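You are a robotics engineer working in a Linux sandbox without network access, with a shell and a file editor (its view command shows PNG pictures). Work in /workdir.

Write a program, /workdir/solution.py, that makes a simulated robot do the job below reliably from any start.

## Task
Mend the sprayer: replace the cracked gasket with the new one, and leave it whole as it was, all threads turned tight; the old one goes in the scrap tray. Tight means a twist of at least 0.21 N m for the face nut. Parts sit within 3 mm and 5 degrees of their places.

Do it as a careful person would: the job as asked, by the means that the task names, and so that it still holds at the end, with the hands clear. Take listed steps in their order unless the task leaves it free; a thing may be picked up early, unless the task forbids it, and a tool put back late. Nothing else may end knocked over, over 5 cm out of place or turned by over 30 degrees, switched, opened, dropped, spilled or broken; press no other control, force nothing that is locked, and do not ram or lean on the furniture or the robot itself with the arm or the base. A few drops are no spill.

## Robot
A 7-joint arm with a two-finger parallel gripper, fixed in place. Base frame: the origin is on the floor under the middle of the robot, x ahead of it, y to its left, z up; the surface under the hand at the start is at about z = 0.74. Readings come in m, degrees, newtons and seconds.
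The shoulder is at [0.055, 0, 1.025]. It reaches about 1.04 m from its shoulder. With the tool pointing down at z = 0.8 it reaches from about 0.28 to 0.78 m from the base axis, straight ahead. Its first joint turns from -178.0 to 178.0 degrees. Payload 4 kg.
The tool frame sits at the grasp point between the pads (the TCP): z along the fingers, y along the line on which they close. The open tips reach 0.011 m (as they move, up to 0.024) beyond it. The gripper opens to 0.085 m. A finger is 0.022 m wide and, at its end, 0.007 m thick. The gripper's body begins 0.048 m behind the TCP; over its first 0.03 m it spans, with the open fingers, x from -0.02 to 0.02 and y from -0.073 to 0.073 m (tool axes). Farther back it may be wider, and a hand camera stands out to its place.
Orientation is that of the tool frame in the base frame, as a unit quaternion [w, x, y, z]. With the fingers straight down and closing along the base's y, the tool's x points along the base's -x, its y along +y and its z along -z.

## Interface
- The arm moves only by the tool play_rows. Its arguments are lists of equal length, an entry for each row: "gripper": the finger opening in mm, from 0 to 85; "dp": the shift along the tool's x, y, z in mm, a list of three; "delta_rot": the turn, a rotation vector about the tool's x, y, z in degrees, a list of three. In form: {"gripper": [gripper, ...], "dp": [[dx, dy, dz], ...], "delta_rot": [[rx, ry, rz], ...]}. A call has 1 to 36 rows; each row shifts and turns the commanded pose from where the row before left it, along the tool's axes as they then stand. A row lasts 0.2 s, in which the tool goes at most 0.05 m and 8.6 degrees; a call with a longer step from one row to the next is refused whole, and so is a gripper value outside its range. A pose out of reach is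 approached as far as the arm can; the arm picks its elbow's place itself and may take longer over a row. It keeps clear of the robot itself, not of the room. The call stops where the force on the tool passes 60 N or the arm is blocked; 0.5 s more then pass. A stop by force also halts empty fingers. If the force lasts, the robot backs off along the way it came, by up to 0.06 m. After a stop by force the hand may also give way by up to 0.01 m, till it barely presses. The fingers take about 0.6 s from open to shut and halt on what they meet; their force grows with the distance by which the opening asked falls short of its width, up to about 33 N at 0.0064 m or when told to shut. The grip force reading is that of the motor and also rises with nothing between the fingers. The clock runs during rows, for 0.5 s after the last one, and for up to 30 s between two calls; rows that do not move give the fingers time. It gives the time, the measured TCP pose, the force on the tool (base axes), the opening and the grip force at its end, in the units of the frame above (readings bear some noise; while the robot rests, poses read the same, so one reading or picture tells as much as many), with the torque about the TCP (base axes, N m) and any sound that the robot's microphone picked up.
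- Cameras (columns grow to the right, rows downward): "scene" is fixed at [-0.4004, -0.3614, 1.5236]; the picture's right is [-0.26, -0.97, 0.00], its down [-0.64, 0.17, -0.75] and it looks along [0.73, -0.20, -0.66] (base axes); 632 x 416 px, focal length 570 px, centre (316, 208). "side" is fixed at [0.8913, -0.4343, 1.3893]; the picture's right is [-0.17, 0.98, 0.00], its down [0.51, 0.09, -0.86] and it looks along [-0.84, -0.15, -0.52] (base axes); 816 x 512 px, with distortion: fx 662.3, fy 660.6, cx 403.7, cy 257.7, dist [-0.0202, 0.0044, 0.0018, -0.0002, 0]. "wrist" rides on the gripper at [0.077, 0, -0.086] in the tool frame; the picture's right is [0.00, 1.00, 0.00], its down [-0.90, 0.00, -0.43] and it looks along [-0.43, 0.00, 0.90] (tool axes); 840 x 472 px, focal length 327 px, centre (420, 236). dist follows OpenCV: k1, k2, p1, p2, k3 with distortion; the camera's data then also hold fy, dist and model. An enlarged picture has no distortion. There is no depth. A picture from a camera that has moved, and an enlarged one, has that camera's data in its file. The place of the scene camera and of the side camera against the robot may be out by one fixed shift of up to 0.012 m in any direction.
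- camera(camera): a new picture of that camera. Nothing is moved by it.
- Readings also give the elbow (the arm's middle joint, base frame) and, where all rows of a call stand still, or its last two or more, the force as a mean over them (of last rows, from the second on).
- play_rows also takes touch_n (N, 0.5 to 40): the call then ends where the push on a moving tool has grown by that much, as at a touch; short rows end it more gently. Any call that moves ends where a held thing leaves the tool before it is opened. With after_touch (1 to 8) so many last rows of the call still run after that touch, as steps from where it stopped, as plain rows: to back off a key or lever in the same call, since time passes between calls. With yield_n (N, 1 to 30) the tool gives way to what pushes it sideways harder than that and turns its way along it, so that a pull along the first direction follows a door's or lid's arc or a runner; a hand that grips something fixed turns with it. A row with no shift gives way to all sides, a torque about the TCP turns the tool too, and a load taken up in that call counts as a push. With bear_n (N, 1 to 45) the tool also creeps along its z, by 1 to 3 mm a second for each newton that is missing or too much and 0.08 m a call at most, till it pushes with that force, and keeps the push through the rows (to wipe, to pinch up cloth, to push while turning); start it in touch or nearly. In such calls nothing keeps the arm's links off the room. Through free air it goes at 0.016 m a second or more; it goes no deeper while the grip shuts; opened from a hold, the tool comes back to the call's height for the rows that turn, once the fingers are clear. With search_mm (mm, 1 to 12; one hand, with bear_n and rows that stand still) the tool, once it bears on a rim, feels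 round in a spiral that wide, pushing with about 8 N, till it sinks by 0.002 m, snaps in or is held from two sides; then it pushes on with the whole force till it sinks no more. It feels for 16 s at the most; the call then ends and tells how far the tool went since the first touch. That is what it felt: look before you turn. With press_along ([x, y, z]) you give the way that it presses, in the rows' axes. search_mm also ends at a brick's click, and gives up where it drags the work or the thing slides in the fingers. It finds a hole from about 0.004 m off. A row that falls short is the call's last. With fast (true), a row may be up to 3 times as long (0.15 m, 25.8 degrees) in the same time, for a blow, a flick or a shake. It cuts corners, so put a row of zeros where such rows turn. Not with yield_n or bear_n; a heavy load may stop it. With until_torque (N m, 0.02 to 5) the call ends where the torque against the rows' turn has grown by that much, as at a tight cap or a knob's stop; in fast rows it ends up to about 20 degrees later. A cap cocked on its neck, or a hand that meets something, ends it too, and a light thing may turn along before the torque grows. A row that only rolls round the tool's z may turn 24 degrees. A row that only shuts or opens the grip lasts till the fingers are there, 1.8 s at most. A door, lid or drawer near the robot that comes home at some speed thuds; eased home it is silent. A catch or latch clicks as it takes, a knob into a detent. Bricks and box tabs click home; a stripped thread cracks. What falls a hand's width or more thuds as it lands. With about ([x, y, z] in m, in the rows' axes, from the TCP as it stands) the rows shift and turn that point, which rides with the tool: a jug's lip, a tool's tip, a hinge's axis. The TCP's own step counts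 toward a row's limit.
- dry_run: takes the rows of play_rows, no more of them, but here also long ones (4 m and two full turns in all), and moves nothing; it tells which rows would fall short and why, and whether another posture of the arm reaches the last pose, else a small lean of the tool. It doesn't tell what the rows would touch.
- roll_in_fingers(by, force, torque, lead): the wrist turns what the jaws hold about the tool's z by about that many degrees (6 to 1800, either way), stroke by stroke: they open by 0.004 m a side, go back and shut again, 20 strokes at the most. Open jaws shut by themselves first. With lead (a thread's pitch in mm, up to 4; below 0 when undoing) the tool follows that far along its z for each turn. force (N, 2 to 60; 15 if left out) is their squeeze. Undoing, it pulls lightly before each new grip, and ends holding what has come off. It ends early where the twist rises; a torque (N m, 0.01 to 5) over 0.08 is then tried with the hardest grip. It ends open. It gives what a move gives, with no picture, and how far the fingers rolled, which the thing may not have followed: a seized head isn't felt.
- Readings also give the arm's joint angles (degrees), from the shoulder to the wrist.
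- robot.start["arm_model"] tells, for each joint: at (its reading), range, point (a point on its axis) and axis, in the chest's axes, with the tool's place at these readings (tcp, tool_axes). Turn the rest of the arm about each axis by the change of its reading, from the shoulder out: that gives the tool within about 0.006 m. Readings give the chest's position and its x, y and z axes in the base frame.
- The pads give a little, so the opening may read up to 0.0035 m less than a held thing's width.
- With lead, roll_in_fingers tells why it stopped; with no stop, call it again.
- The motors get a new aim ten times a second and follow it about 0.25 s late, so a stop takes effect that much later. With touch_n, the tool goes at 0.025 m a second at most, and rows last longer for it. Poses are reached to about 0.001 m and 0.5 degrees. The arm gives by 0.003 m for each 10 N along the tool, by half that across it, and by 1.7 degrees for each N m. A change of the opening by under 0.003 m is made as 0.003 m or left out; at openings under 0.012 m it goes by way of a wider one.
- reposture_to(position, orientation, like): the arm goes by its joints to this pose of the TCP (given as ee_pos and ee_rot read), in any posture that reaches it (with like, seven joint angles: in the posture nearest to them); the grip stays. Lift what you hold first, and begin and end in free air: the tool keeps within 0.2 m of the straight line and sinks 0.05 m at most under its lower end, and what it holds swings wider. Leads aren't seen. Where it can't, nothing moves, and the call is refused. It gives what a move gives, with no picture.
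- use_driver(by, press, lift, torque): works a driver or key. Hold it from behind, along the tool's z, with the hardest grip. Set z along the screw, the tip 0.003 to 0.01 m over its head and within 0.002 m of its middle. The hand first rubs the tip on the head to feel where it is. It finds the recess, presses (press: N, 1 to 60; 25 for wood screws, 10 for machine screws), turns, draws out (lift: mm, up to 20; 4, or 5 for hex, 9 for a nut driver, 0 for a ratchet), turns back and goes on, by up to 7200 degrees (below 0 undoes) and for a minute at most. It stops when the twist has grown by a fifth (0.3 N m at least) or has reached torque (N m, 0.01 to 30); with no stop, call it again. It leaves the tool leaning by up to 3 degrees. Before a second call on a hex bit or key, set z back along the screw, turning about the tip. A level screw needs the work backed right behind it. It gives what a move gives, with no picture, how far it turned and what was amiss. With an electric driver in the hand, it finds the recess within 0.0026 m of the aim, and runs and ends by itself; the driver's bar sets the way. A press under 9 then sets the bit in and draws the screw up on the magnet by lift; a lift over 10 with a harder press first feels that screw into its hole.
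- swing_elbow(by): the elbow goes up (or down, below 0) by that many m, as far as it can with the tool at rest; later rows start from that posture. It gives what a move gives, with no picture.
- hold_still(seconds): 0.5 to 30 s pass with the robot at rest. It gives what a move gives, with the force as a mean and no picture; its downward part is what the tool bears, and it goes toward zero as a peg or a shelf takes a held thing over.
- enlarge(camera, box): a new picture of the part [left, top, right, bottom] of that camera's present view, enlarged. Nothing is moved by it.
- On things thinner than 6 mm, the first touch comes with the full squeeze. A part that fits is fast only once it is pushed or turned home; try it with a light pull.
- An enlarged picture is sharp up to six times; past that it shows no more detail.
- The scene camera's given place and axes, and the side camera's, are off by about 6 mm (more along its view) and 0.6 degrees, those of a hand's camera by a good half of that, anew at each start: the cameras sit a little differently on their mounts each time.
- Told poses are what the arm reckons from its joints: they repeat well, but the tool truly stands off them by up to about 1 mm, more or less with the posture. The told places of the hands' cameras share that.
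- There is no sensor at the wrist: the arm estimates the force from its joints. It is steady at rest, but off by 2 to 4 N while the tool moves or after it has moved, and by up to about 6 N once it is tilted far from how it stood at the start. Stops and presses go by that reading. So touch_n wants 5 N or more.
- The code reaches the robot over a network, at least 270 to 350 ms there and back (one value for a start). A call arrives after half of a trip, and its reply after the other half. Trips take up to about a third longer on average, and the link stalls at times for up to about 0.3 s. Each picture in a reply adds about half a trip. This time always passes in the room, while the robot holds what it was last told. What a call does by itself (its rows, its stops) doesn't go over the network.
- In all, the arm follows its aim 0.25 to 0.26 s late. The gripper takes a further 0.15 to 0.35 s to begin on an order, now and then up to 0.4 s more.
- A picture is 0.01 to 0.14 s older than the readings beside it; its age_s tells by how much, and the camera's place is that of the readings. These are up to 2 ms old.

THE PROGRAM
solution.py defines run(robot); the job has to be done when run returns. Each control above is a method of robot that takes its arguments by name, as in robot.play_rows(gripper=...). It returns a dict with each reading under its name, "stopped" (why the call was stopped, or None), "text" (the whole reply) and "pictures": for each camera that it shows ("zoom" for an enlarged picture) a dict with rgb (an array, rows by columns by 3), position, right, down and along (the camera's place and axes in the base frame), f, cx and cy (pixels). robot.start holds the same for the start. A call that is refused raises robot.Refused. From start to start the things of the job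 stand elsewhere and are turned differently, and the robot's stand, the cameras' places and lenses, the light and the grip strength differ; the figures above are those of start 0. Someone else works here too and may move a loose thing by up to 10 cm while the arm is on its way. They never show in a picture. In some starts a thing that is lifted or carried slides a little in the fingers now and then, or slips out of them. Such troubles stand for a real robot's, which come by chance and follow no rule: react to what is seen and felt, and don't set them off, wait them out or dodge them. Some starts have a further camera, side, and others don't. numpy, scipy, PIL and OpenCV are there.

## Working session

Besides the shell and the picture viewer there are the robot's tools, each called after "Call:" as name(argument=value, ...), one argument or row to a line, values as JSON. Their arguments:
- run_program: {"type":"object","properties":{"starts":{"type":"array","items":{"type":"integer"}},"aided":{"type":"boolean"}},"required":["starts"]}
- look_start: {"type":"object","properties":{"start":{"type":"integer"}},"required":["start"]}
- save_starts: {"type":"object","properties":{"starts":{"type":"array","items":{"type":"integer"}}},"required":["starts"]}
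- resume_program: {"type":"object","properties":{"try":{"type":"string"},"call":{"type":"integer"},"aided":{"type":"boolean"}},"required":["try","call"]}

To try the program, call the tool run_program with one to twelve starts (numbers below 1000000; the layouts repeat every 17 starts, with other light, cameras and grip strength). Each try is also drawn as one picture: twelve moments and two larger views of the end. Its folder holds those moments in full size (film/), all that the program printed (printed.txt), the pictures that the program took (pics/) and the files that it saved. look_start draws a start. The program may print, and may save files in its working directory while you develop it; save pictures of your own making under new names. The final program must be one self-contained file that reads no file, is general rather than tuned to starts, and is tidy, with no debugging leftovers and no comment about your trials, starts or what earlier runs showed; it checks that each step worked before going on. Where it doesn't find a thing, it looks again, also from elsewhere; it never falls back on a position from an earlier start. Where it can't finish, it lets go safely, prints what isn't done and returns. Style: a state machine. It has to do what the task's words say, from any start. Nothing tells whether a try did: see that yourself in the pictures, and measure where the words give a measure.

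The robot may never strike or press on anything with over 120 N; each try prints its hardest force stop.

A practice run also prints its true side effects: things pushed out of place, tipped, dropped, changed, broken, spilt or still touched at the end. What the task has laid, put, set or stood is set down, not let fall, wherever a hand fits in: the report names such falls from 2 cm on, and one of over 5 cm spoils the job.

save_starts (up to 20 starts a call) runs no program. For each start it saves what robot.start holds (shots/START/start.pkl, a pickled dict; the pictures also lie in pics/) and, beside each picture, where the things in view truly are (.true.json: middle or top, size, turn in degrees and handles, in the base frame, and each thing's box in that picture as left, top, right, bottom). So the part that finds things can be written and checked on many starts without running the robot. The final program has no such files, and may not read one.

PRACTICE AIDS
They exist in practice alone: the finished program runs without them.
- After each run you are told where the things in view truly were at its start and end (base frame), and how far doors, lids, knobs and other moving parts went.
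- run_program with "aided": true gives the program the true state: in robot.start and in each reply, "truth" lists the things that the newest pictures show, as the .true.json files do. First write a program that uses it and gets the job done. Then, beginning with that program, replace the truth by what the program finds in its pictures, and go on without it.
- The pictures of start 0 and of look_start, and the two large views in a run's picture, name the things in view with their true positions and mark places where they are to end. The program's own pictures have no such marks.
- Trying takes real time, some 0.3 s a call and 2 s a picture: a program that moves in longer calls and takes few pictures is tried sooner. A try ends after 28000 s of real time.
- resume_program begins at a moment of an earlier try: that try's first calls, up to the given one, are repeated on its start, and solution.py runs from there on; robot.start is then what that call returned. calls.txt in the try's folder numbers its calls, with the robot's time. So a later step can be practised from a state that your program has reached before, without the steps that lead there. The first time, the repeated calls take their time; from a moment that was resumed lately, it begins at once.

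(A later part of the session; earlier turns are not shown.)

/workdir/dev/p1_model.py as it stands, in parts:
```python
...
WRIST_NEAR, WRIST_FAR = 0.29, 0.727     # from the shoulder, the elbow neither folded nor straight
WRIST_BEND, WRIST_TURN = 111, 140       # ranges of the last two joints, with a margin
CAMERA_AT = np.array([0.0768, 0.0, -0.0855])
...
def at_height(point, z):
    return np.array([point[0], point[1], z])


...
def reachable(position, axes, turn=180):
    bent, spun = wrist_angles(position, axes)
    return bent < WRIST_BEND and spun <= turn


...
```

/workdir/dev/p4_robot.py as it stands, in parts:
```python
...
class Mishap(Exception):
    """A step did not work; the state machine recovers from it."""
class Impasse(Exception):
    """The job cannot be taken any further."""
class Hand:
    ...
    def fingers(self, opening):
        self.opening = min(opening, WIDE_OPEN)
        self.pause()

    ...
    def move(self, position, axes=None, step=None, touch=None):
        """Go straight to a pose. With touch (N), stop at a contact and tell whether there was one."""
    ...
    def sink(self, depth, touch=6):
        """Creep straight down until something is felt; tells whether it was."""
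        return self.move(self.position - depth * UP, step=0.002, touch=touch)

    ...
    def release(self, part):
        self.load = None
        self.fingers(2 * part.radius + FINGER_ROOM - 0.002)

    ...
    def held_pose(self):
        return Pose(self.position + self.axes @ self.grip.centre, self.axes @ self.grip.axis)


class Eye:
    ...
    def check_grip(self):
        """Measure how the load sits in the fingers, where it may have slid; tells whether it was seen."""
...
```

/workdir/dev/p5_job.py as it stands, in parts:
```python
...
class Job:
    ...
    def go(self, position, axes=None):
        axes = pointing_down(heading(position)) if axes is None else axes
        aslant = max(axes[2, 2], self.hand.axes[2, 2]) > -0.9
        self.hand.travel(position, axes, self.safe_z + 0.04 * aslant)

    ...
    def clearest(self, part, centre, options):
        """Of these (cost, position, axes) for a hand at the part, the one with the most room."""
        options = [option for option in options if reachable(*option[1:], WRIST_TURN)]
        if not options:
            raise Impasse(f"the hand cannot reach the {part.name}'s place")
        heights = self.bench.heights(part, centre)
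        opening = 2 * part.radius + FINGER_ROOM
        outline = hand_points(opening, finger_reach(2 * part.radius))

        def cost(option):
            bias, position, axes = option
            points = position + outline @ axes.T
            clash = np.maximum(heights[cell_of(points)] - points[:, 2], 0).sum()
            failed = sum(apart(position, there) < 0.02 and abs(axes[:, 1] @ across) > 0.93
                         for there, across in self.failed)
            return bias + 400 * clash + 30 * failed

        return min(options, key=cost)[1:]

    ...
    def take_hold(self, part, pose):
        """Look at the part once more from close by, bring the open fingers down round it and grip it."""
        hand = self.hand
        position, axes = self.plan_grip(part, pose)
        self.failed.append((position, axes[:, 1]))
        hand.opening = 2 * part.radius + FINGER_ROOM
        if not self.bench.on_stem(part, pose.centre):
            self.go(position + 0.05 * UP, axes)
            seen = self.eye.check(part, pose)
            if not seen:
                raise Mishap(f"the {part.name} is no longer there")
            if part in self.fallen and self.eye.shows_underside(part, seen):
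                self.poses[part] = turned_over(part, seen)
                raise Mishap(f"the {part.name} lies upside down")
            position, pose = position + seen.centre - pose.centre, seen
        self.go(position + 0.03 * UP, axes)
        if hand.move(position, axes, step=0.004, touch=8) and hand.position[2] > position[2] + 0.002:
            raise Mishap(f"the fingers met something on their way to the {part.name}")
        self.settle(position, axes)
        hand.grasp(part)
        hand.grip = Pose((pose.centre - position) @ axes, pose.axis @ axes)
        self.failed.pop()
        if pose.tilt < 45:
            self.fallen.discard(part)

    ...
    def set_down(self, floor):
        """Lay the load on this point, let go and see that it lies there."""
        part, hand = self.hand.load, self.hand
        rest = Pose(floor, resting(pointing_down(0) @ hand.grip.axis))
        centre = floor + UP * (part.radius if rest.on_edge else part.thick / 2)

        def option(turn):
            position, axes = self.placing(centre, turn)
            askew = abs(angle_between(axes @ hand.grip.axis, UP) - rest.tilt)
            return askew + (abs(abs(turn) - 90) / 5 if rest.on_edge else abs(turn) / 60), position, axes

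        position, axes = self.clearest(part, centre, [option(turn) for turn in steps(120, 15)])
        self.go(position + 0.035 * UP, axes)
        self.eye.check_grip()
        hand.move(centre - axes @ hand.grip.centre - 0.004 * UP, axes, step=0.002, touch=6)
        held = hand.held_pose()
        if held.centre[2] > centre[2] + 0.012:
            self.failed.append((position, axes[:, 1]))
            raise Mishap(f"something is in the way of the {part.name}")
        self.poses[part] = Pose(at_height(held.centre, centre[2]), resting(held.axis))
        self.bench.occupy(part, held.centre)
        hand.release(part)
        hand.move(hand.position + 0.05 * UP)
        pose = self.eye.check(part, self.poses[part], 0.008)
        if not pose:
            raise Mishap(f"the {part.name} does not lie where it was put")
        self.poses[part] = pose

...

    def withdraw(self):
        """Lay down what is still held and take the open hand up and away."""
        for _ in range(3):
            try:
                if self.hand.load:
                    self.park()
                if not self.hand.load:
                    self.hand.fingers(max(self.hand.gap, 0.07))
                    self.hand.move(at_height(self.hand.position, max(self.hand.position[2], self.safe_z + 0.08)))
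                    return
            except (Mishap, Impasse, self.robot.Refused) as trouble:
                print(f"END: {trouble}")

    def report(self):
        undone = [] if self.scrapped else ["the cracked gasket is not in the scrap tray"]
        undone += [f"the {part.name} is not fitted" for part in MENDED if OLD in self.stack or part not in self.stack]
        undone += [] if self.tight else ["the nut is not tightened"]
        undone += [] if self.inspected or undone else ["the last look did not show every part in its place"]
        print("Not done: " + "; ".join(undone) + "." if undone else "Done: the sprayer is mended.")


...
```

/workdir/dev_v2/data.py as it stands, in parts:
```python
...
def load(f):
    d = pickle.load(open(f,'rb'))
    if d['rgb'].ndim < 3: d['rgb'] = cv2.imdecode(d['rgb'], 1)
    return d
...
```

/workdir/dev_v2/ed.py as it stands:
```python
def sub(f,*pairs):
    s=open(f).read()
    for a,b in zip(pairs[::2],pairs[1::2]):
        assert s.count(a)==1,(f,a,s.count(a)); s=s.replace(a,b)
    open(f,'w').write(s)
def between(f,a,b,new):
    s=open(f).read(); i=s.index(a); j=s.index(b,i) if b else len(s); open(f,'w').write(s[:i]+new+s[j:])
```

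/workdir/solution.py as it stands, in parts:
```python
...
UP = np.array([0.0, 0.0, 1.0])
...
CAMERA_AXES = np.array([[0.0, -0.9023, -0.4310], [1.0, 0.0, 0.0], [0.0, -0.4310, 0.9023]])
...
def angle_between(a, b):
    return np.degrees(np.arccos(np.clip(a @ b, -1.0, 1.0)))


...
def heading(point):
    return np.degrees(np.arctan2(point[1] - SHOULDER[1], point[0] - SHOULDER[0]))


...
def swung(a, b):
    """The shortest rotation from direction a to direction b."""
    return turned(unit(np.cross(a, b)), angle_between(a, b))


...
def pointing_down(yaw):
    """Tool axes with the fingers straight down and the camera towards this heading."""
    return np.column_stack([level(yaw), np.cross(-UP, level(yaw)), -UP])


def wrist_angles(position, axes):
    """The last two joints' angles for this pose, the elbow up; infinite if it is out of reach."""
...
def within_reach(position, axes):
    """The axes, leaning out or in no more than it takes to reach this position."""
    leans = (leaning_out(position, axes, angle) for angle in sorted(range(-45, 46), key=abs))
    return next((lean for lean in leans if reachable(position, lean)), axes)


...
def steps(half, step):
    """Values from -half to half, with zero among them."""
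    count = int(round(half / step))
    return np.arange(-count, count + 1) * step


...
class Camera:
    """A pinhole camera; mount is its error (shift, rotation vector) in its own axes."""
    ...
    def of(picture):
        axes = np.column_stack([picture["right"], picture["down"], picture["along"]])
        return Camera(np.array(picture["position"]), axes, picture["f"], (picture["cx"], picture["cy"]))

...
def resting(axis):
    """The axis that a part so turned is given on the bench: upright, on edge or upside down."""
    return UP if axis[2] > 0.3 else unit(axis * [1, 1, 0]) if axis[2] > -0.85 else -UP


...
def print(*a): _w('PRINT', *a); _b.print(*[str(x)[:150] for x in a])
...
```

```bash
cd /workdir/dev && cat p2_vision.py; cat harness.py drop.py build.sh lg.sh
```

```text
# ---------------------------------------------------------------------------------------------
# Seeing
# ---------------------------------------------------------------------------------------------


def tints(rgb):
    red, green, blue = np.moveaxis(np.log(cv2.blur(rgb.astype(np.float32), (3, 3)) + 8), -1, 0)
    return np.dstack([red - green, blue - green, (red + green + blue) / 3])


def wood_tint(rgb):
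    """The colour of the bench in this picture; it stands for the light and the camera's cast."""
    tint = tints(rgb).reshape(-1, 3)
    woody = np.all((tint > [0.02, -0.75, 4.4]) & (tint < [0.42, -0.15, 9.0]), axis=1)
    return np.median(tint[woody], axis=0) if woody.any() else np.array([0.2, -0.35, 5.1])


class Camera:
    """A pinhole camera; mount is its error (shift, rotation vector) in its own axes."""

    def __init__(self, origin, axes, focal, middle, mount=np.zeros(6)):
        axes = Rotation.from_matrix(axes).as_matrix()
        self.origin = origin + axes @ mount[:3]
        self.axes = axes @ Rotation.from_rotvec(mount[3:]).as_matrix()
        self.focal, self.middle = focal, np.asarray(middle, float)

    @staticmethod
    def of(picture):
        axes = np.column_stack([picture["right"], picture["down"], picture["along"]])
        return Camera(np.array(picture["position"]), axes, picture["f"], (picture["cx"], picture["cy"]))

    def local(self, points):
        return (points - self.origin) @ self.axes

    def project(self, points):
        """Column and row as array indices; points behind the camera land far outside."""
        local = self.local(points)
        return self.middle - 0.5 + self.focal * local[..., :2] / np.maximum(local[..., 2:], 1e-4)

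    def on_plane(self, pixel, z):
        ray = self.axes @ np.append((np.asarray(pixel) + 0.5 - self.middle) / self.focal, 1.0)
        return self.origin + ray * (z - self.origin[2]) / min(ray[2], -1e-6)

    def scale(self, point):
        """Pixels per metre at this point."""
        return self.focal / max(self.local(point)[2], 0.02)


class View(Camera):
    """A picture with its camera."""

    def __init__(self, picture, wood, mount=np.zeros(6)):
        told = Camera.of(picture)
        super().__init__(told.origin, told.axes, told.focal, told.middle, mount)
        self.tint = tints(picture["rgb"]) - wood
        self.tone = np.log(picture["rgb"].astype(np.float32) + 40)
        self.open = np.ones(self.tint.shape[:2], np.uint8)

    def hide(self, points, margin):
        """Leave out what lies behind the hull of these points."""
        hull = cv2.convexHull(np.clip(self.project(points), -2e4, 2e4).astype(np.int32))
        cv2.fillConvexPoly(self.open, hull, 0)
        cv2.polylines(self.open, [hull], True, 0, max(1, int(2 * margin * self.scale(points[0]))))

    def pick(self, image, pixels):
        """The image's values at these pixels, zero outside."""
        column, row = np.moveaxis(np.rint(np.clip(pixels, -9, 9999)).astype(np.int32), -1, 0)
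        height, width = image.shape[:2]
        values = image[np.clip(row, 0, height - 1), np.clip(column, 0, width - 1)]
        values[(column < 0) | (column >= width) | (row < 0) | (row >= height)] = 0
        return values

    def shows(self, points):
        return self.pick(self.open, self.project(points)) > 0

    def likeness(self, colour):
        """From 0 to 1 for each pixel: how much it has this colour."""
        off = (((self.tint[..., :2] - colour.tint) / colour.spread) ** 2).sum(-1)
        lit = (self.tint[..., 2] > colour.light[0]) & (self.tint[..., 2] < colour.light[1])
        alike = np.maximum(np.exp(-0.5 * off ** 2) * lit, colour.glare * (self.tint[..., 2] > 0.1))
        return (alike * self.open).astype(np.float32)


class Fit(NamedTuple):
    pose: Pose
    edges: float    # share of the part's visible edges that the picture has
    colour: float   # share of its top that has its colour

    @property
    def good(self):
        return self.edges > max(0.62, 1 - self.colour / 2) and self.colour > 0.35

    @property
    def sure(self):
        return self.edges > 0.88


def part_edges(view, part, centre, axis, density):
    """Where a part's circular edges fall in the picture: pixels, normals, and which can be seen."""
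    front = axis * np.copysign(1, ((view.origin - centre) * axis).sum(-1, keepdims=True))
    body, end = axis * (part.thick - part.side) / 2, front * part.thick / 2
    circles = [(body + front * part.side / 2, part.radius, 4), (body - front * part.side / 2, part.radius, 4),
               (end, part.circles[0], 2), *((end, radius, 3) for radius in part.circles[1:])]
    pixels, normals, seen = [], [], []
    for index, (shift, radius, weight) in enumerate(circles):
        points, outward = rim(centre + shift, axis, radius, weight * density)
        pixel = view.project(points)
        along = unit(np.roll(pixel, -1, -2) - np.roll(pixel, 1, -2))
        facing = (unit(view.origin - points) * outward).sum(-1) > 0.1
        pixels.append(pixel)
        normals.append(along[..., ::-1] * [1, -1])
        seen.append((view.pick(view.open, pixel) > 0) & (facing | (index != 1)))
    return np.concatenate(pixels, -2), np.concatenate(normals, -2), np.concatenate(seen, -1)


def colour_share(view, likeness, part, centre, axis, count):
    """How much the part has its colour where the light falls: on top, or on its wall if it stands on edge."""
    body = centre + axis * (part.thick - part.side) / 2
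    top = body + axis * np.sign(axis[..., 2:]) * part.side / 2
    top = np.concatenate([rim(top, axis, radius, count)[0] for radius in part.band], -2)
    across = unit(np.cross(axis, UP + unit(view.origin - centre)))[..., None, :]
    angle = np.linspace(-0.9, 0.9, 2 * count)[:, None]
    wall = np.sin(angle) * across + np.cos(angle) * np.cross(across, axis[..., None, :])
    on_edge = np.abs(axis[..., None, 2:]) < 0.5
    pixels = view.project(np.where(on_edge, body[..., None, :] + part.radius * wall, top))
    return view.pick(likeness, pixels).sum(-1) / np.maximum(view.pick(view.open, pixels).sum(-1), count)


def rate_poses(view, likeness, part, centres, axes, spacing):
    """For many poses at once: how well edges and colour agree with the picture, to their spacing."""
    blur = max(0.7, 0.6 * spacing * view.scale(centres.mean(0)))
    down, across = np.gradient(cv2.GaussianBlur(view.tone, (0, 0), blur) * blur, axis=(0, 1))
    tensor = np.dstack([(across * across).sum(-1), (across * down).sum(-1), (down * down).sum(-1)])
    ratings = []
    for first in range(0, len(centres), 2000):
        centre, axis = centres[first:first + 2000], axes[first:first + 2000]
        pixels, normals, seen = part_edges(view, part, centre, axis, 7)
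        x, y = np.moveaxis(normals, -1, 0)
        power = (view.pick(tensor, pixels) * np.stack([x * x, 2 * x * y, y * y], -1)).sum(-1)
        strength = np.sqrt(np.maximum(power, 0))
        edges = (seen * strength / (strength + 0.06)).sum(-1) / np.maximum(seen.sum(-1), 30)
        ratings.append(edges + 0.4 * colour_share(view, likeness, part, centre, axis, 10))
    return np.concatenate(ratings)


def nearest_edges(tone, pixels, normals, reach):
    """Along each normal, how far off the strongest nearby edge lies, and whether there is one."""
    along = steps(reach + 1.5, 0.5)
    line = (pixels[:, None] + normals[:, None] * along[:, None]).astype(np.float32)
    profile = cv2.remap(tone, line[..., 0], line[..., 1], cv2.INTER_LINEAR, None, cv2.BORDER_REPLICATE)
    slope = np.linalg.norm(profile[:, 2:] - profile[:, :-2], axis=2)
    before, here, after, along = slope[:, :-2], slope[:, 1:-1], slope[:, 2:], along[2:-2]
    peaks = here * ((here >= before) & (here >= after))
    best = np.argmax(np.sqrt(peaks) * np.exp(-0.5 * (along / reach) ** 2), axis=1)
    index = np.arange(len(best)), best
    bend = np.minimum(before[index] - 2 * here[index] + after[index], -1e-6)
    return along[best] + np.clip(0.25 * (before[index] - after[index]) / bend, -0.5, 0.5), peaks[index] > 0.03


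def refine_pose(view, likeness, part, pose, tilt_play):
    """Pull a pose onto the picture's edges; tilt_play is how far its axis is expected to be out."""
    tone = cv2.GaussianBlur(view.tone, (0, 0), 0.8)
    scale = view.scale(pose.centre)
    sideways = rim(np.zeros(3), pose.axis, 1.0, 4)[1][:2]

    def posed(x):
        return Pose(pose.centre + x[:3] / 1000, unit(pose.axis + np.radians(x[3:]) @ sideways))

    def misfit(x, found, normals, used):
        off = ((part_edges(view, part, *posed(x), 20)[0] - found) * normals).sum(-1)[used]
        return np.concatenate([off / max(0.7, 0.00015 * scale), np.repeat(x[3:], 9) / tilt_play / 3])

    x = np.zeros(5)
    for reach in (0.0016, 0.0011, 0.0007, 0.0004):
        pixels, normals, seen = part_edges(view, part, *posed(x), 20)
        off, there = nearest_edges(tone, pixels, normals, max(1.5, reach * scale))
        x = least_squares(misfit, x, loss="cauchy", max_nfev=12,
                          args=(pixels + normals * off[:, None], normals, seen & there)).x
    pixels, normals, seen = part_edges(view, part, *posed(x), 20)
    near = max(1.0, 0.0003 * scale)
    off, there = nearest_edges(tone, pixels, normals, 1.5 * near)
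    edges = (seen & there & (np.abs(off) < near)).sum() / max(seen.sum(), 100)
    return Fit(posed(x), edges, colour_share(view, likeness, part, *posed(x), 24))


def best_fit(view, part, centres, axes=(UP,), tilt_play=3.0, spacing=0.001):
    """The part's fit, starting from the best of these centres and axes; None if it is not there."""
    centres, axes = np.repeat(centres, len(axes), axis=0), np.tile(axes, (len(centres), 1))
    likeness = view.likeness(part.colour)
    ratings = rate_poses(view, likeness, part, centres, axes, spacing)
    fits = []
    for _ in range(3):
        best = np.argmax(ratings)
        fit = refine_pose(view, likeness, part, Pose(centres[best], axes[best]), tilt_play)
        if fit.good and np.linalg.norm(fit.pose.centre - centres[best]) < 0.03:
            fits.append(fit)
            if fit.sure:
                break
        ratings[(np.linalg.norm(centres - centres[best], axis=1) < 0.003) & (axes @ axes[best] > 0.99)] = -1
    return max(fits, key=lambda fit: fit.edges, default=None)


def fit_part(*arguments, **options):
    """The pose of the best fit, or None."""
    fit = best_fit(*arguments, **options)
    return fit and fit.pose


def mistaken(view, part, fit):
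    """Whether another part explains what is seen there better."""
    centres = around(view, fit.pose.centre, 0.004, 0.024)
    rivals = (best_fit(view, other, centres, (fit.pose.axis,)) for other in PARTS if other is not part)
    return any(rival and rival.edges > fit.edges for rival in rivals)


def mark_share(view, part, pose):
    """The share of the part's top, all round, that has small dark marks."""
    size = 2 * int(0.0025 * view.scale(pose.centre)) + 3
    dark = cv2.morphologyEx(cv2.GaussianBlur(view.tone.mean(-1), (0, 0), 1), cv2.MORPH_BLACKHAT,
                            cv2.getStructuringElement(cv2.MORPH_ELLIPSE, (size, size))) * view.open
    top = pose.centre + pose.axis * part.thick / 2
    rings = [rim(top, pose.axis, radius, 180)[0] for radius in np.linspace(*part.marks.band, 9)]
    return np.mean(view.pick(dark, view.project(np.array(rings))).max(0) > 0.1)


def turned_over(part, pose):
    """The pose with the other side up and the part's wide body where it is."""
    return Pose(pose.centre + pose.axis * (part.thick - part.side), -pose.axis)


def around(view, point, sideways, depth, spacing=0.001):
    """Centres near a point: a level grid, repeated along the line of sight."""
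    sight = (view.origin - point) / (view.origin - point)[2]
    grid = lattice(steps(sideways, spacing), steps(sideways, spacing), steps(depth, 4 * spacing))
    return point + grid * [1, 1, 0] + grid[:, 2:] * sight


def solve_mount(pictures, sightings, height):
    """The wrist camera's mounting error, and the true place of a point seen from several sides.

    sightings holds the point in the camera's frame for each picture; its height was felt.
    """
    def misfit(x):
        mount, point = x[:6], np.append(x[6:], height)
        rows = [mount[:3] / 0.004, mount[3:] / np.radians(0.4)]
        for (origin, axes), seen in zip(pictures, sightings):
            off = Camera(origin, axes, 1.0, (0, 0), mount).local(point) - seen
            deep = off @ unit(seen)
            rows += [(off - deep * unit(seen)) / 0.00015, [deep / 0.0006]]
        return np.concatenate(rows)

    start = np.mean([origin + axes @ seen for (origin, axes), seen in zip(pictures, sightings)], axis=0)
    solved = least_squares(misfit, np.r_[np.zeros(6), start[:2]], x_scale=1e-3, loss="soft_l1")
    return solved.x[:6], np.append(solved.x[6:], height), np.sqrt(np.mean(solved.fun[6:] ** 2))



# ======================= development harness (not part of the solution) =======================
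import time as _time, traceback as _tb, builtins as _b, pickle as _pk
_log = open('log.txt', 'w'); _S = dict(clock=0, truth={}, n=0, job=None)
def _w(*a): _log.write('%7.1f ' % _S['clock'] + ' '.join(str(x) for x in a) + '\n'); _log.flush()
def print(*a): _w('PRINT', *a); _b.print(*[str(x)[:150] for x in a])
def _mm(v): return np.round(np.array(v) * 1000, 1).tolist()
class _Proxy:
    def __init__(s, r): s._r = r; s.start = r.start; s.Refused = r.Refused
    def __getattr__(s, name):
        f = getattr(s._r, name)
        def call(**kw):
            res = f(**kw); _S['n'] += 1
            _S['clock'] = res.get('clock', _S['clock'])
            for t in res.get('truth') or []: _S['truth'][t['name']] = t
            if 'ee_pos' in res:
                opt = {k: v for k, v in kw.items() if k not in ('gripper', 'dp', 'delta_rot')}
                extra = ' / '.join(l for l in res['text'].split('\n') if not l.startswith(('clock','ee_','ft_','moment','finger_','joint','elbow','chest','mean')))
                extra = extra.replace("the force on the tool changed by as much as was asked; the commanded pose now lies on the row's line, as far along as the tool got", 'TOUCH')
                _w('   #%d' % _S['n'], name[:4], len(kw.get('dp', [])), opt or '', _mm(res['ee_pos']), 'j7', res['joint angles'][6], 'F', res['ft_force'], 'Mz', res['moment'][2], 'gap', _mm(res['finger_gap']), res['finger_force'], extra[:260])
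            else:
                _w('   #%d' % _S['n'], name, kw.get('box', ''))
                for pic in res['pictures'].values():
                    j = _S['job']; d = dict(pic, rgb=cv2.imencode('.jpg', pic['rgb'], [1, 95])[1], gap=j.hand.gap, wood=j.eye.wood, mount=j.eye.mount, truth=res.get('truth'), z=j.bench.z, stem=j.bench.stem)
                    _pk.dump(d, open('v%03d.pkl' % _S['n'], 'wb'))
            return res
        return call
_refine, _fit, _fits = refine_pose, best_fit, []
def refine_pose(*a):
    r = _refine(*a); _fits.append(r); return r
def best_fit(view, part, *a, **k):
    _fits.clear(); t0 = _time.process_time(); r = _fit(view, part, *a, **k); b = max(_fits, key=lambda f: f.edges)
    t = _S['truth'].get(part.name); j = _S['job']
    _w('      fit', part.name, 'ok' if r else 'NONE', 'e%.2f c%.2f t%.1f' % (b.edges, b.colour, b.pose.tilt), _mm(b.pose.centre),
       ('err %s tt %s' % (_mm(b.pose.centre - t['centre']), t.get('tilt'))) if t else '',
       ('tool %s' % _mm((b.pose.centre - j.hand.position) @ j.hand.axes)) if j.hand.load else '',
       ('seat %s' % _mm(b.pose.centre - j.bench.seat(part))) if j.bench.stem is not None and apart(b.pose.centre, j.bench.stem) < 0.03 else '', '%.1fs' % (_time.process_time() - t0))
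    return r
_solve = solve_mount
def solve_mount(*a):
    r = _solve(*a); _w('      mount', _mm(r[0][:3]), np.degrees(r[0][3:]).round(2), _mm(r[1]), 'rms %.2f' % r[2]); return r
_move, _view = Hand.move, Eye.view
def _mv(s, position, *a, **k):
    _S['aim'] = None; r = _move(s, position, *a, **k); _S['aim'] = None if k.get('touch') else position; return r
def _vw(s, pic):
    p = s.hand.position; r = _view(s, pic)
    if _S.get('aim') is not None: _w('      reached', _mm(s.hand.position - _S['aim']), 'reading', _mm(p - s.hand.position)); _S['aim'] = None
    return r
Hand.move, Eye.view = _mv, _vw
def _wrap(name):
    f = getattr(Job, name)
    def g(s):
        _w('STATE', name, s.part.name if s.part else ''); return f(s)
    setattr(Job, name, g)
for _s in State:
    if _s is not State.END: _wrap(_s.name.lower())
def run(robot):
    j = _S['job'] = Job(_Proxy(robot))
    try: j.run()
    except Exception: _w(_tb.format_exc()); _b.print(_tb.format_exc()[-600:])
_mist = mistaken
def mistaken(view, part, fit):
    global best_fit
    keep, best_fit = best_fit, _fit
    r = _mist(view, part, fit); best_fit = keep
    if r: _w('PRINT rival')
    return r

# ---- dev: let parts fall on purpose while they travel, to practise the recovery
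import random as _rnd
MAX_VISITS = 24
_D = dict(n=0, per={})
_mv0 = Hand.move
def _mvd(s, position, axes=None, step=None, touch=None):
    j = _S['job']; part = s.load
    if part and j.calibrated and not touch and apart(position, s.position) > 0.08 and j.well_held():
        out, back = apart(s.position, j.bench.stem) < 0.01, apart(position, j.bench.stem) < 0.01
        key = part.name, back
        _rnd.seed(repr((round(j.bench.stem[0], 6), _S['n'])))
        if (out or back) and key not in _D['per'] and _rnd.random() < _P:
            _D['per'][key] = 1
            L = apart(position, s.position); d = _rnd.uniform(0.0, 0.06) if _rnd.random() < 0.8 else _rnd.uniform(0, L)
            axes = within_reach(position, s.axes if axes is None else axes)
            sh, tu = s.way_to(position, axes, 0.025)
            k = int(round((d if out else L - d) / L * len(sh))); k = min(max(k, 0), len(sh))
            sh, tu = (list(sh[:k + 1]) + [np.zeros(3)] * 3), (list(tu[:k + 1]) + [np.zeros(3)] * 3)
            g = [1000 * s.opening] * max(k - 1, 0); g += [85] * (len(sh) - len(g))
            _w('PRINT DROP %s %.0f' % ('out' if out else 'back', 1000 * d)); s.opening = WIDE_OPEN
            s.note(s.robot.play_rows(gripper=g, dp=(1000 * np.array(sh)).tolist(), delta_rot=np.array(tu).tolist()))
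    return _mv0(s, position, axes, step, touch)
Hand.move = _mvd
_P = 0.45
_ms = mark_share
def mark_share(v, part, pose):
    r = _ms(v, part, pose); _w('PRINT marks %.2f tt %s' % (r, _S['truth'].get(part.name, {}).get('tilt'))); return r
_b_print = _b.print
def print(*a):
    _w('PRINT', *a)
    if str(a[0]).startswith(('Done', 'Not')): _b_print(*a)
#!/bin/bash
cd /workdir/dev; cat p1_model.py p2_vision.py p3_bench.py p4_robot.py p5_job.py "$@" > ../solution.py; python -c "import ast;ast.parse(open('../solution.py').read())"; python -m pyflakes ../solution.py 2>/dev/null | head; wc -l ../solution.py
#!/bin/bash
# lg.sh run pattern before after [nth]
sed "s/np.float64//; s/ F \[[^]]*\]//; s/ Mz [^ ]*//" /workdir/runs/$1/log.txt | grep -v "reached \[" | awk -v p="$2" -v b=$3 -v a=$4 -v n=${5:-1} '{L[NR]=$0} $0~p{c++; if(c==n)h=NR} END{for(i=h-b;i<=h+a;i++) if(i in L) print substr(L[i],9,'${W:-175}')}' | sed 's/^ *//'
```

```bash
cd /workdir && tail -n 45 runs/033_start44/log.txt | cut -c1-230; ls runs/033_start44 | head -20
```

```text
  460.6    #96 enlarge [374, 132, 475, 234]
  460.6       fit face nut ok e0.98 c0.50 t179.7 [210.1, -470.4, 747.4] err [1.1, 0.6, 0.4] tt 180   0.1s
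  460.6 STATE pick face nut
  463.7    #97 play 2  [209.7, -470.6, 965.0] j7 6.1 F [-0.1, 1.6, 0.8] Mz 0.23 gap 46.5 0.1 
  466.7    #98 play 11  [200.4, -477.4, 965.1] j7 -40.1 F [-2.6, -1.1, -0.4] Mz 0.08 gap 46.5 0.1 
  473.6    #99 play 4 {'touch_n': 15} [200.7, -477.0, 817.2] j7 -30.1 F [-2.7, 2.2, 0.3] Mz -0.28 gap 46.5 0.0 
  473.6    #100 enlarge [332, 73, 523, 264]
  473.6       fit face nut ok e0.90 c0.52 t179.4 [210.5, -471.4, 747.1] err [1.5, -0.4, 0.1] tt 180   0.1s
  475.9    #101 play 1 {'touch_n': 15} [201.7, -477.8, 796.8] j7 -29.2 F [-2.0, 1.2, 0.0] Mz -0.16 gap 46.5 0.0 
  478.3    #102 play 8 {'touch_n': 8} [200.6, -478.5, 767.8] j7 -28.1 F [-1.2, 1.8, -0.4] Mz -0.08 gap 46.5 0.0 
  478.3    #103 enlarge [305, 208, 554, 457]
  479.8    #104 play 1  [202.1, -478.0, 768.0] j7 -28.1 F [-0.9, 2.2, 0.8] Mz -0.07 gap 46.5 0.1 
  481.9    #105 play 3  [201.6, -477.8, 768.0] j7 -27.9 F [-1.1, 1.7, -0.7] Mz -0.03 gap 28.0 42.7 
  484.0    #106 play 6 {'touch_n': 12} [201.5, -478.0, 793.2] j7 -29.1 F [-1.7, 0.5, -1.1] Mz -0.12 gap 28.0 41.7 
  484.0 STATE carry face nut
  484.0    #107 enlarge [320, 172, 535, 387]
  484.0       fit face nut NONE e0.96 c0.11 t178.9 [210.6, -471.3, 772.7] err [0.6, -0.3, -0.3] tt 179 tool [6.4, 0.0, 22.5]  0.3s
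  484.0       fit face nut NONE e0.66 c0.33 t173.2 [211.9, -473.6, 771.2] err [1.9, -2.6, -1.8] tt 179 tool [7.7, -2.6, 23.2]  1.0s
  484.0 STATE park face nut
  488.1    #108 play 7  [201.2, -477.5, 964.9] j7 -40.1 F [-1.5, -0.2, 0.1] Mz 0.13 gap 28.0 42.4 
  491.4    #109 play 12  [280.1, -365.5, 965.4] j7 2.9 F [-3.6, 0.5, -0.7] Mz 0.09 gap 28.0 42.4 
  492.8    #110 play 2  [279.8, -365.8, 924.9] j7 3.4 F [-0.6, 1.5, -1.6] Mz 0.02 gap 28.0 42.3 
  492.8    #111 camera 
  492.8       reached [0.6, -0.1, 0.0] reading [-0.4, -0.2, 0.1]
  492.8 STATE park face nut
  495.8    #112 play 4  [369.5, -374.9, 923.8] j7 2.3 F [-1.6, 0.5, -0.8] Mz 0.24 gap 28.0 42.3 
  495.8    #113 camera 
  495.8       reached [-0.1, -0.0, -0.5] reading [0.1, -0.3, -0.5]
  495.8 PRINT PARK: the hand cannot reach the face nut's place
  495.8 STATE park face nut
  498.1    #114 play 1  [369.5, -375.1, 924.8] j7 2.3 F [-2.2, -1.2, -1.1] Mz 0.23 gap 28.0 42.6 
  498.1    #115 camera 
  498.1       reached [-0.2, -0.4, 0.1] reading [0.2, -0.0, -0.0]
  498.1 PRINT END: the hand cannot reach the face nut's place
  498.1 STATE park face nut
  500.4    #116 play 1  [369.5, -375.1, 924.5] j7 2.3 F [-2.2, -1.3, -1.2] Mz 0.22 gap 28.0 42.8 
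  500.4    #117 camera 
  500.4       reached [-0.2, -0.3, -0.0] reading [0.2, -0.1, -0.2]
  500.4 PRINT END: the hand cannot reach the face nut's place
  500.4 STATE park face nut
  502.7    #118 play 1  [369.9, -374.2, 924.4] j7 1.9 F [-0.8, 0.5, -1.0] Mz 0.2 gap 28.0 42.1 
  502.7    #119 camera 
  502.7       reached [0.1, 0.6, -0.7] reading [0.2, -0.1, 0.5]
  502.7 PRINT END: the hand cannot reach the face nut's place
  502.7 PRINT Not done: the cracked gasket is not in the scrap tray; the new gasket is not fitted; the flow disc is not fitted; the spray face is not fitted; the face nut is not fitted; the nut is not tightened.
calls.txt
film
film.png
log.txt
pics
printed.txt
solution.py
v002.pkl
v003.pkl
v005.pkl
v007.pkl
v009.pkl
v011.pkl
v013.pkl
v015.pkl
v019.pkl
v023.pkl
v025.pkl
v028.pkl
v037.pkl
```

```bash
cd /workdir/dev && cat > t44.py <<'E'
import sys,pickle; sys.path.insert(0,'/workdir/runs/033_start44')
from solution import *
d=pickle.load(open('/workdir/runs/033_start44/v107.pkl','rb'))
told=Camera.of(d); axes=Rotation.from_matrix(told.axes@CAMERA_AXES.T).as_matrix()
print(axes.round(2)); ga=(-UP)@axes; print(ga, pointing_down(0)@ga, resting(pointing_down(0)@ga))
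gc=np.array([0.0064,0,0.0225]); centre=np.array([0.3695,-0.375,0.755])
for turn in steps(180,15):
    a=pointing_down(heading(centre)+turn); a=swung(a@ga,resting(a@ga))@a; b=within_reach(centre-a@gc,a)
    print(turn, np.round(angle_between(a[:,2],-UP)), np.round(wrist_angles(centre-a@gc,a)), np.round(angle_between(a[:,2],b[:,2])), np.round(wrist_angles(centre-b@gc,b)))
cv2.imwrite('/tmp/a.png', cv2.imdecode(d['rgb'],1)[...,::-1])
E
python t44.py; rm -f log.txt
```

```text
[[-0.55 -0.62  0.56]
 [-0.43  0.78  0.44]
 [-0.71  0.   -0.7 ]]
[ 0.7107132  -0.00249501  0.70347745] [ 0.7107132   0.00249501 -0.70347745] [ 0.99999384  0.00351055 -0.        ]
-180 45.0 [inf inf] 5.0 [110. 180.]
-165 45.0 [119. 169.] 4.0 [109. 171.]
-150 45.0 [110. 160.] 0.0 [110. 160.]
-135 45.0 [100. 153.] 0.0 [100. 153.]
-120 45.0 [ 89. 148.] 0.0 [ 89. 148.]
-105 45.0 [ 78. 146.] 0.0 [ 78. 146.]
-90 45.0 [ 66. 145.] 0.0 [ 66. 145.]
-75 45.0 [ 56. 148.] 0.0 [ 56. 148.]
-60 45.0 [ 47. 156.] 0.0 [ 47. 156.]
-45 45.0 [ 43. 170.] 0.0 [ 43. 170.]
-30 45.0 [ 46. 177.] 0.0 [ 46. 177.]
-15 45.0 [inf inf] 7.0 [ 38. 177.]
0 45.0 [inf inf] 10.0 [ 32. 180.]
15 45.0 [inf inf] 6.0 [ 40. 178.]
30 45.0 [ 46. 178.] 0.0 [ 46. 178.]
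45 45.0 [ 43. 169.] 0.0 [ 43. 169.]
60 45.0 [ 47. 156.] 0.0 [ 47. 156.]
75 45.0 [ 56. 148.] 0.0 [ 56. 148.]
90 45.0 [ 67. 145.] 0.0 [ 67. 145.]
105 45.0 [ 78. 145.] 0.0 [ 78. 145.]
120 45.0 [ 90. 148.] 0.0 [ 90. 148.]
135 45.0 [101. 153.] 0.0 [101. 153.]
150 45.0 [111. 160.] 0.0 [111. 160.]
165 45.0 [119. 169.] 4.0 [109. 170.]
180 45.0 [inf inf] 5.0 [110. 180.]
```

View /tmp/a.png

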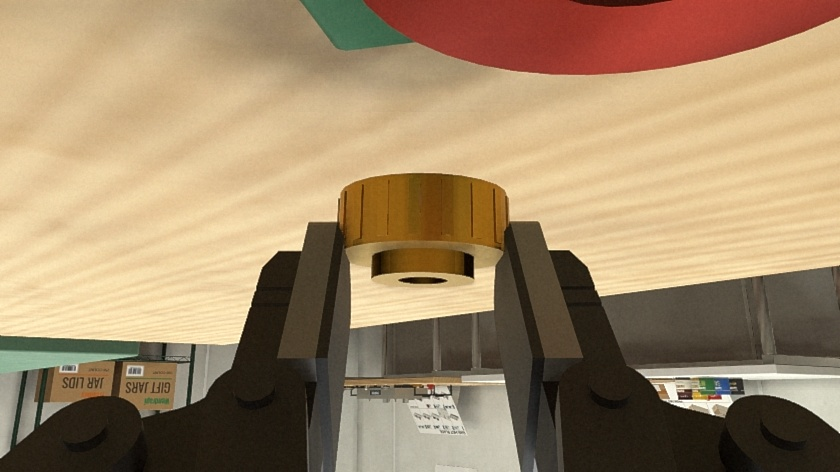

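```bash
cd /workdir/dev && W=200 ./lg.sh 033_start49 "did not close" 16 14; echo; W=200 ./lg.sh 033_start47 "did not close" 14 12
```

```text
fit new gasket ok e0.95 c0.92 t0.3 [199.8, -615.6, 843.2] err [-0.2, 0.4, -0.8] tt 0  seat [0.1, -0.3, -0.4] 0.1s
STATE next new gasket
STATE find flow disc
#165 play 6  [332.6, -446.1, 924.8] j7 7.3 gap 85.1 0.0 
#166 camera 
#167 enlarge [373, 129, 471, 227]
fit flow disc ok e0.99 c1.00 t0.2 [332.6, -447.7, 743.3] err [-0.4, 0.3, -0.7] tt 0   0.1s
STATE pick flow disc
#168 play 3 {'touch_n': 15} [333.1, -446.5, 811.2] j7 8.8 gap 63.2 0.2 
#169 enlarge [348, 156, 502, 310]
fit flow disc ok e0.99 c1.00 t0.2 [333.0, -447.6, 743.7] err [-0.0, 0.4, -0.3] tt 0   0.1s
#170 play 1 {'touch_n': 15} [333.1, -446.9, 791.8] j7 9.1 gap 63.2 0.1 
#171 play 8 {'touch_n': 8} [333.1, -447.3, 761.8] j7 9.6 gap 63.2 0.1 
#172 enlarge [310, 199, 545, 434]
#173 play 1  [333.1, -447.4, 762.0] j7 9.6 gap 63.2 0.1 
#174 play 3  [334.5, -447.1, 763.9] j7 9.3 gap 0.0 30.4 
PRINT PICK: the fingers did not close on the flow disc
STATE recover flow disc
#175 play 3  [334.4, -447.0, 764.1] j7 9.3 gap 63.2 0.1 
#176 play 5  [333.5, -448.1, 923.2] j7 6.9 gap 63.2 0.1 
#177 swin 0 {'by': 0.3} [333.5, -447.7, 922.5] j7 6.9 gap 63.2 0.1 out of reach, approached as far as the arm can: row 1
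STATE find flow disc
#178 play 1  [333.1, -446.9, 924.6] j7 7.3 gap 85.1 0.1 
#179 camera 
#180 enlarge [374, 128, 472, 226]
fit flow disc NONE e0.06 c0.14 t2.6 [340.1, -443.5, 667.2] err [-41.9, 16.5, -76.8] tt 0   0.5s
#181 play 1  [333.1, -446.9, 924.5] j7 7.3 gap 85.1 0.0 
#182 camera 
#183 enlarge [302, 56, 456, 209]
fit flow disc ok e1.00 c1.00 t0.2 [381.5, -460.2, 743.5] err [-0.5, -0.2, -0.5] tt 0   0.2s
#184 enlarge [736, 122, 840, 264]

STATE find face nut
#179 play 5  [585.5, 296.4, 924.9] j7 -1.3 gap 85.3 0.0 
#180 camera 
#181 enlarge [365, 126, 469, 230]
fit face nut ok e0.97 c0.56 t0.5 [586.0, 295.1, 747.2] err [-0.0, -0.9, 0.2] tt 0   0.1s
STATE pick face nut
#182 play 3 {'touch_n': 15} [585.2, 295.6, 816.7] j7 -0.4 gap 46.4 0.0 
#183 enlarge [337, 153, 500, 316]
fit face nut ok e0.99 c1.00 t0.3 [586.3, 295.1, 747.0] err [0.3, -0.9, -0.0] tt 0   0.1s
#184 play 1 {'touch_n': 15} [585.6, 294.6, 796.0] j7 -0.3 gap 46.4 0.1 
#185 play 8 {'touch_n': 8} [586.0, 295.0, 766.6] j7 -1.1 gap 46.4 0.1 
#186 enlarge [285, 199, 545, 458]
#187 play 1  [586.7, 296.2, 767.1] j7 -0.7 gap 46.4 0.0 
#188 play 3  [586.7, 296.1, 766.9] j7 -0.7 gap 0.0 35.4 
PRINT PICK: the fingers did not close on the face nut
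STATE recover face nut
#189 play 3  [586.7, 296.1, 766.9] j7 -0.7 gap 46.4 0.1 
#190 play 4  [586.7, 295.6, 924.2] j7 -0.6 gap 46.4 0.1 
#191 swin 0 {'by': 0.3} [586.7, 295.5, 924.0] j7 -0.6 gap 46.4 0.1 out of reach, approached as far as the arm can: row 1
STATE find face nut
#192 play 1  [584.9, 296.4, 925.3] j7 -0.8 gap 85.3 0.0 
#193 camera 
#194 enlarge [369, 127, 472, 230]
fit face nut NONE e0.00 c0.00 t0.5 [595.0, 291.6, 743.2] err [24.0, -99.4, -3.8] tt 0   0.1s
#195 play 1  [585.8, 295.3, 924.4] j7 -0.8 gap 85.3 0.1 
#196 camera 
#197 enlarge [221, 54, 382, 215]
```

```bash
cd /workdir/dev && cat > e1.py <<'E'
from ed import *
sub('p1_model.py',
 "WRIST_BEND, WRIST_TURN = 111, 140       # ranges of the last two joints, with a margin",
 "WRIST_BEND, WRIST_TURN = 111, 162       # ranges of the last two joints, with a margin")
sub('p5_job.py',
'''        """Of these (cost, position, axes) for a hand at the part, the one with the most room."""
        options = [option for option in options if reachable(*option[1:], WRIST_TURN)]
        if not options:
            raise Impasse(f"the hand cannot reach the {part.name}'s place")
''',
'''        """Of these (cost, position, axes) for a hand at the part, the one with the most room."""
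        options = [option for option in options if reachable(*option[1:], WRIST_TURN)]
        if not options:
            self.failed.append((centre, UP))
            raise (Mishap if self.hand.load else Impasse)(f"the hand cannot reach the {part.name}'s place")
''',
'''            return bias + 400 * clash + 30 * failed
''',
'''            strain = max(wrist_angles(position, axes)[1] - 135, 0)
            return bias + 400 * clash + 30 * failed + strain / 3
''',
'''        self.go(position + 0.035 * UP, axes)
        self.eye.check_grip()
''',
'''        self.failed.append((position, axes[:, 1]))
        self.go(position + 0.035 * UP, axes)
        self.eye.check_grip()
''',
'''            self.failed.append((position, axes[:, 1]))
            raise Mishap(f"something is in the way of the {part.name}")
''',
'''            raise Mishap(f"something is in the way of the {part.name}")
        self.failed.pop()
''')
between('p5_job.py', '    def withdraw(self):', '    def report(self):', '''    def lay_down(self):
        """The last resort for a load: lower it where it is until it rests, and let go."""
        hand = self.hand
        hand.sink(hand.held_pose().centre[2] - self.bench.z)
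        hand.release(hand.load)

    def stand_clear(self):
        hand = self.hand
        hand.fingers(max(hand.gap, 0.07))
        hand.move(at_height(hand.position, max(hand.position[2], self.safe_z + 0.08)))

    def withdraw(self):
        """Lay down what is still held and take the open hand up and away."""
        for step in (self.park, self.park, self.park, self.lay_down, self.stand_clear):
            try:
                if self.hand.load or step == self.stand_clear:
                    step()
            except (Mishap, Impasse, self.robot.Refused) as trouble:
                print(f"END: {trouble}")

''')
E
python e1.py && cat ed.py rs.py && grep -n "def withdraw" -B14 -A14 p5_job.py
```

```text
def sub(f,*pairs):
    s=open(f).read()
    for a,b in zip(pairs[::2],pairs[1::2]):
        assert s.count(a)==1,(f,a,s.count(a)); s=s.replace(a,b)
    open(f,'w').write(s)
def between(f,a,b,new):
    s=open(f).read(); i=s.index(a); j=s.index(b,i) if b else len(s); open(f,'w').write(s[:i]+new+s[j:])

# ---- dev: restore a Job from a view's pickle
def restore(robot, run, n):
    import pickle, glob
    f = [g for g in sorted(glob.glob('/workdir/runs/%s/v*.pkl' % run)) if int(g[-7:-4]) <= n][-1]
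    d = pickle.load(open(f, 'rb'))
    r = _Proxy(robot); p = robot.camera(camera='wrist'); r.start = dict(robot.start, pictures=p['pictures'])
    if 'ee_pos' not in r.start: r.start.update(robot.hold_still(seconds=0.5), pictures=p['pictures'])
    j = _S['job'] = Job(r)
    j.eye.mount, j.eye.wood, j.bench.z, j.bench.stem, j.calibrated = d['mount'], d['wood'], d['z'], d['stem'], True
    return j
514-
515-    # ----- the end
516-
517-    def lay_down(self):
518-        """The last resort for a load: lower it where it is until it rests, and let go."""
519-        hand = self.hand
520-        hand.sink(hand.held_pose().centre[2] - self.bench.z)
521-        hand.release(hand.load)
522-
523-    def stand_clear(self):
524-        hand = self.hand
525-        hand.fingers(max(hand.gap, 0.07))
526-        hand.move(at_height(hand.position, max(hand.position[2], self.safe_z + 0.08)))
527-
528:    def withdraw(self):
529-        """Lay down what is still held and take the open hand up and away."""
530-        for step in (self.park, self.park, self.park, self.lay_down, self.stand_clear):
531-            try:
532-                if self.hand.load or step == self.stand_clear:
533-                    step()
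534-            except (Mishap, Impasse, self.robot.Refused) as trouble:
535-                print(f"END: {trouble}")
536-
537-    def report(self):
538-        undone = [] if self.scrapped else ["the cracked gasket is not in the scrap tray"]
539-        undone += [f"the {part.name} is not fitted" for part in MENDED if OLD in self.stack or part not in self.stack]
540-        undone += [] if self.tight else ["the nut is not tightened"]
541-        undone += [] if self.inspected or undone else ["the last look did not show every part in its place"]
542-        print("Not done: " + "; ".join(undone) + "." if undone else "Done: the sprayer is mended.")
```

```bash
cd /workdir/dev && ./build.sh harness.py
```

```text
1473 ../solution.py
```

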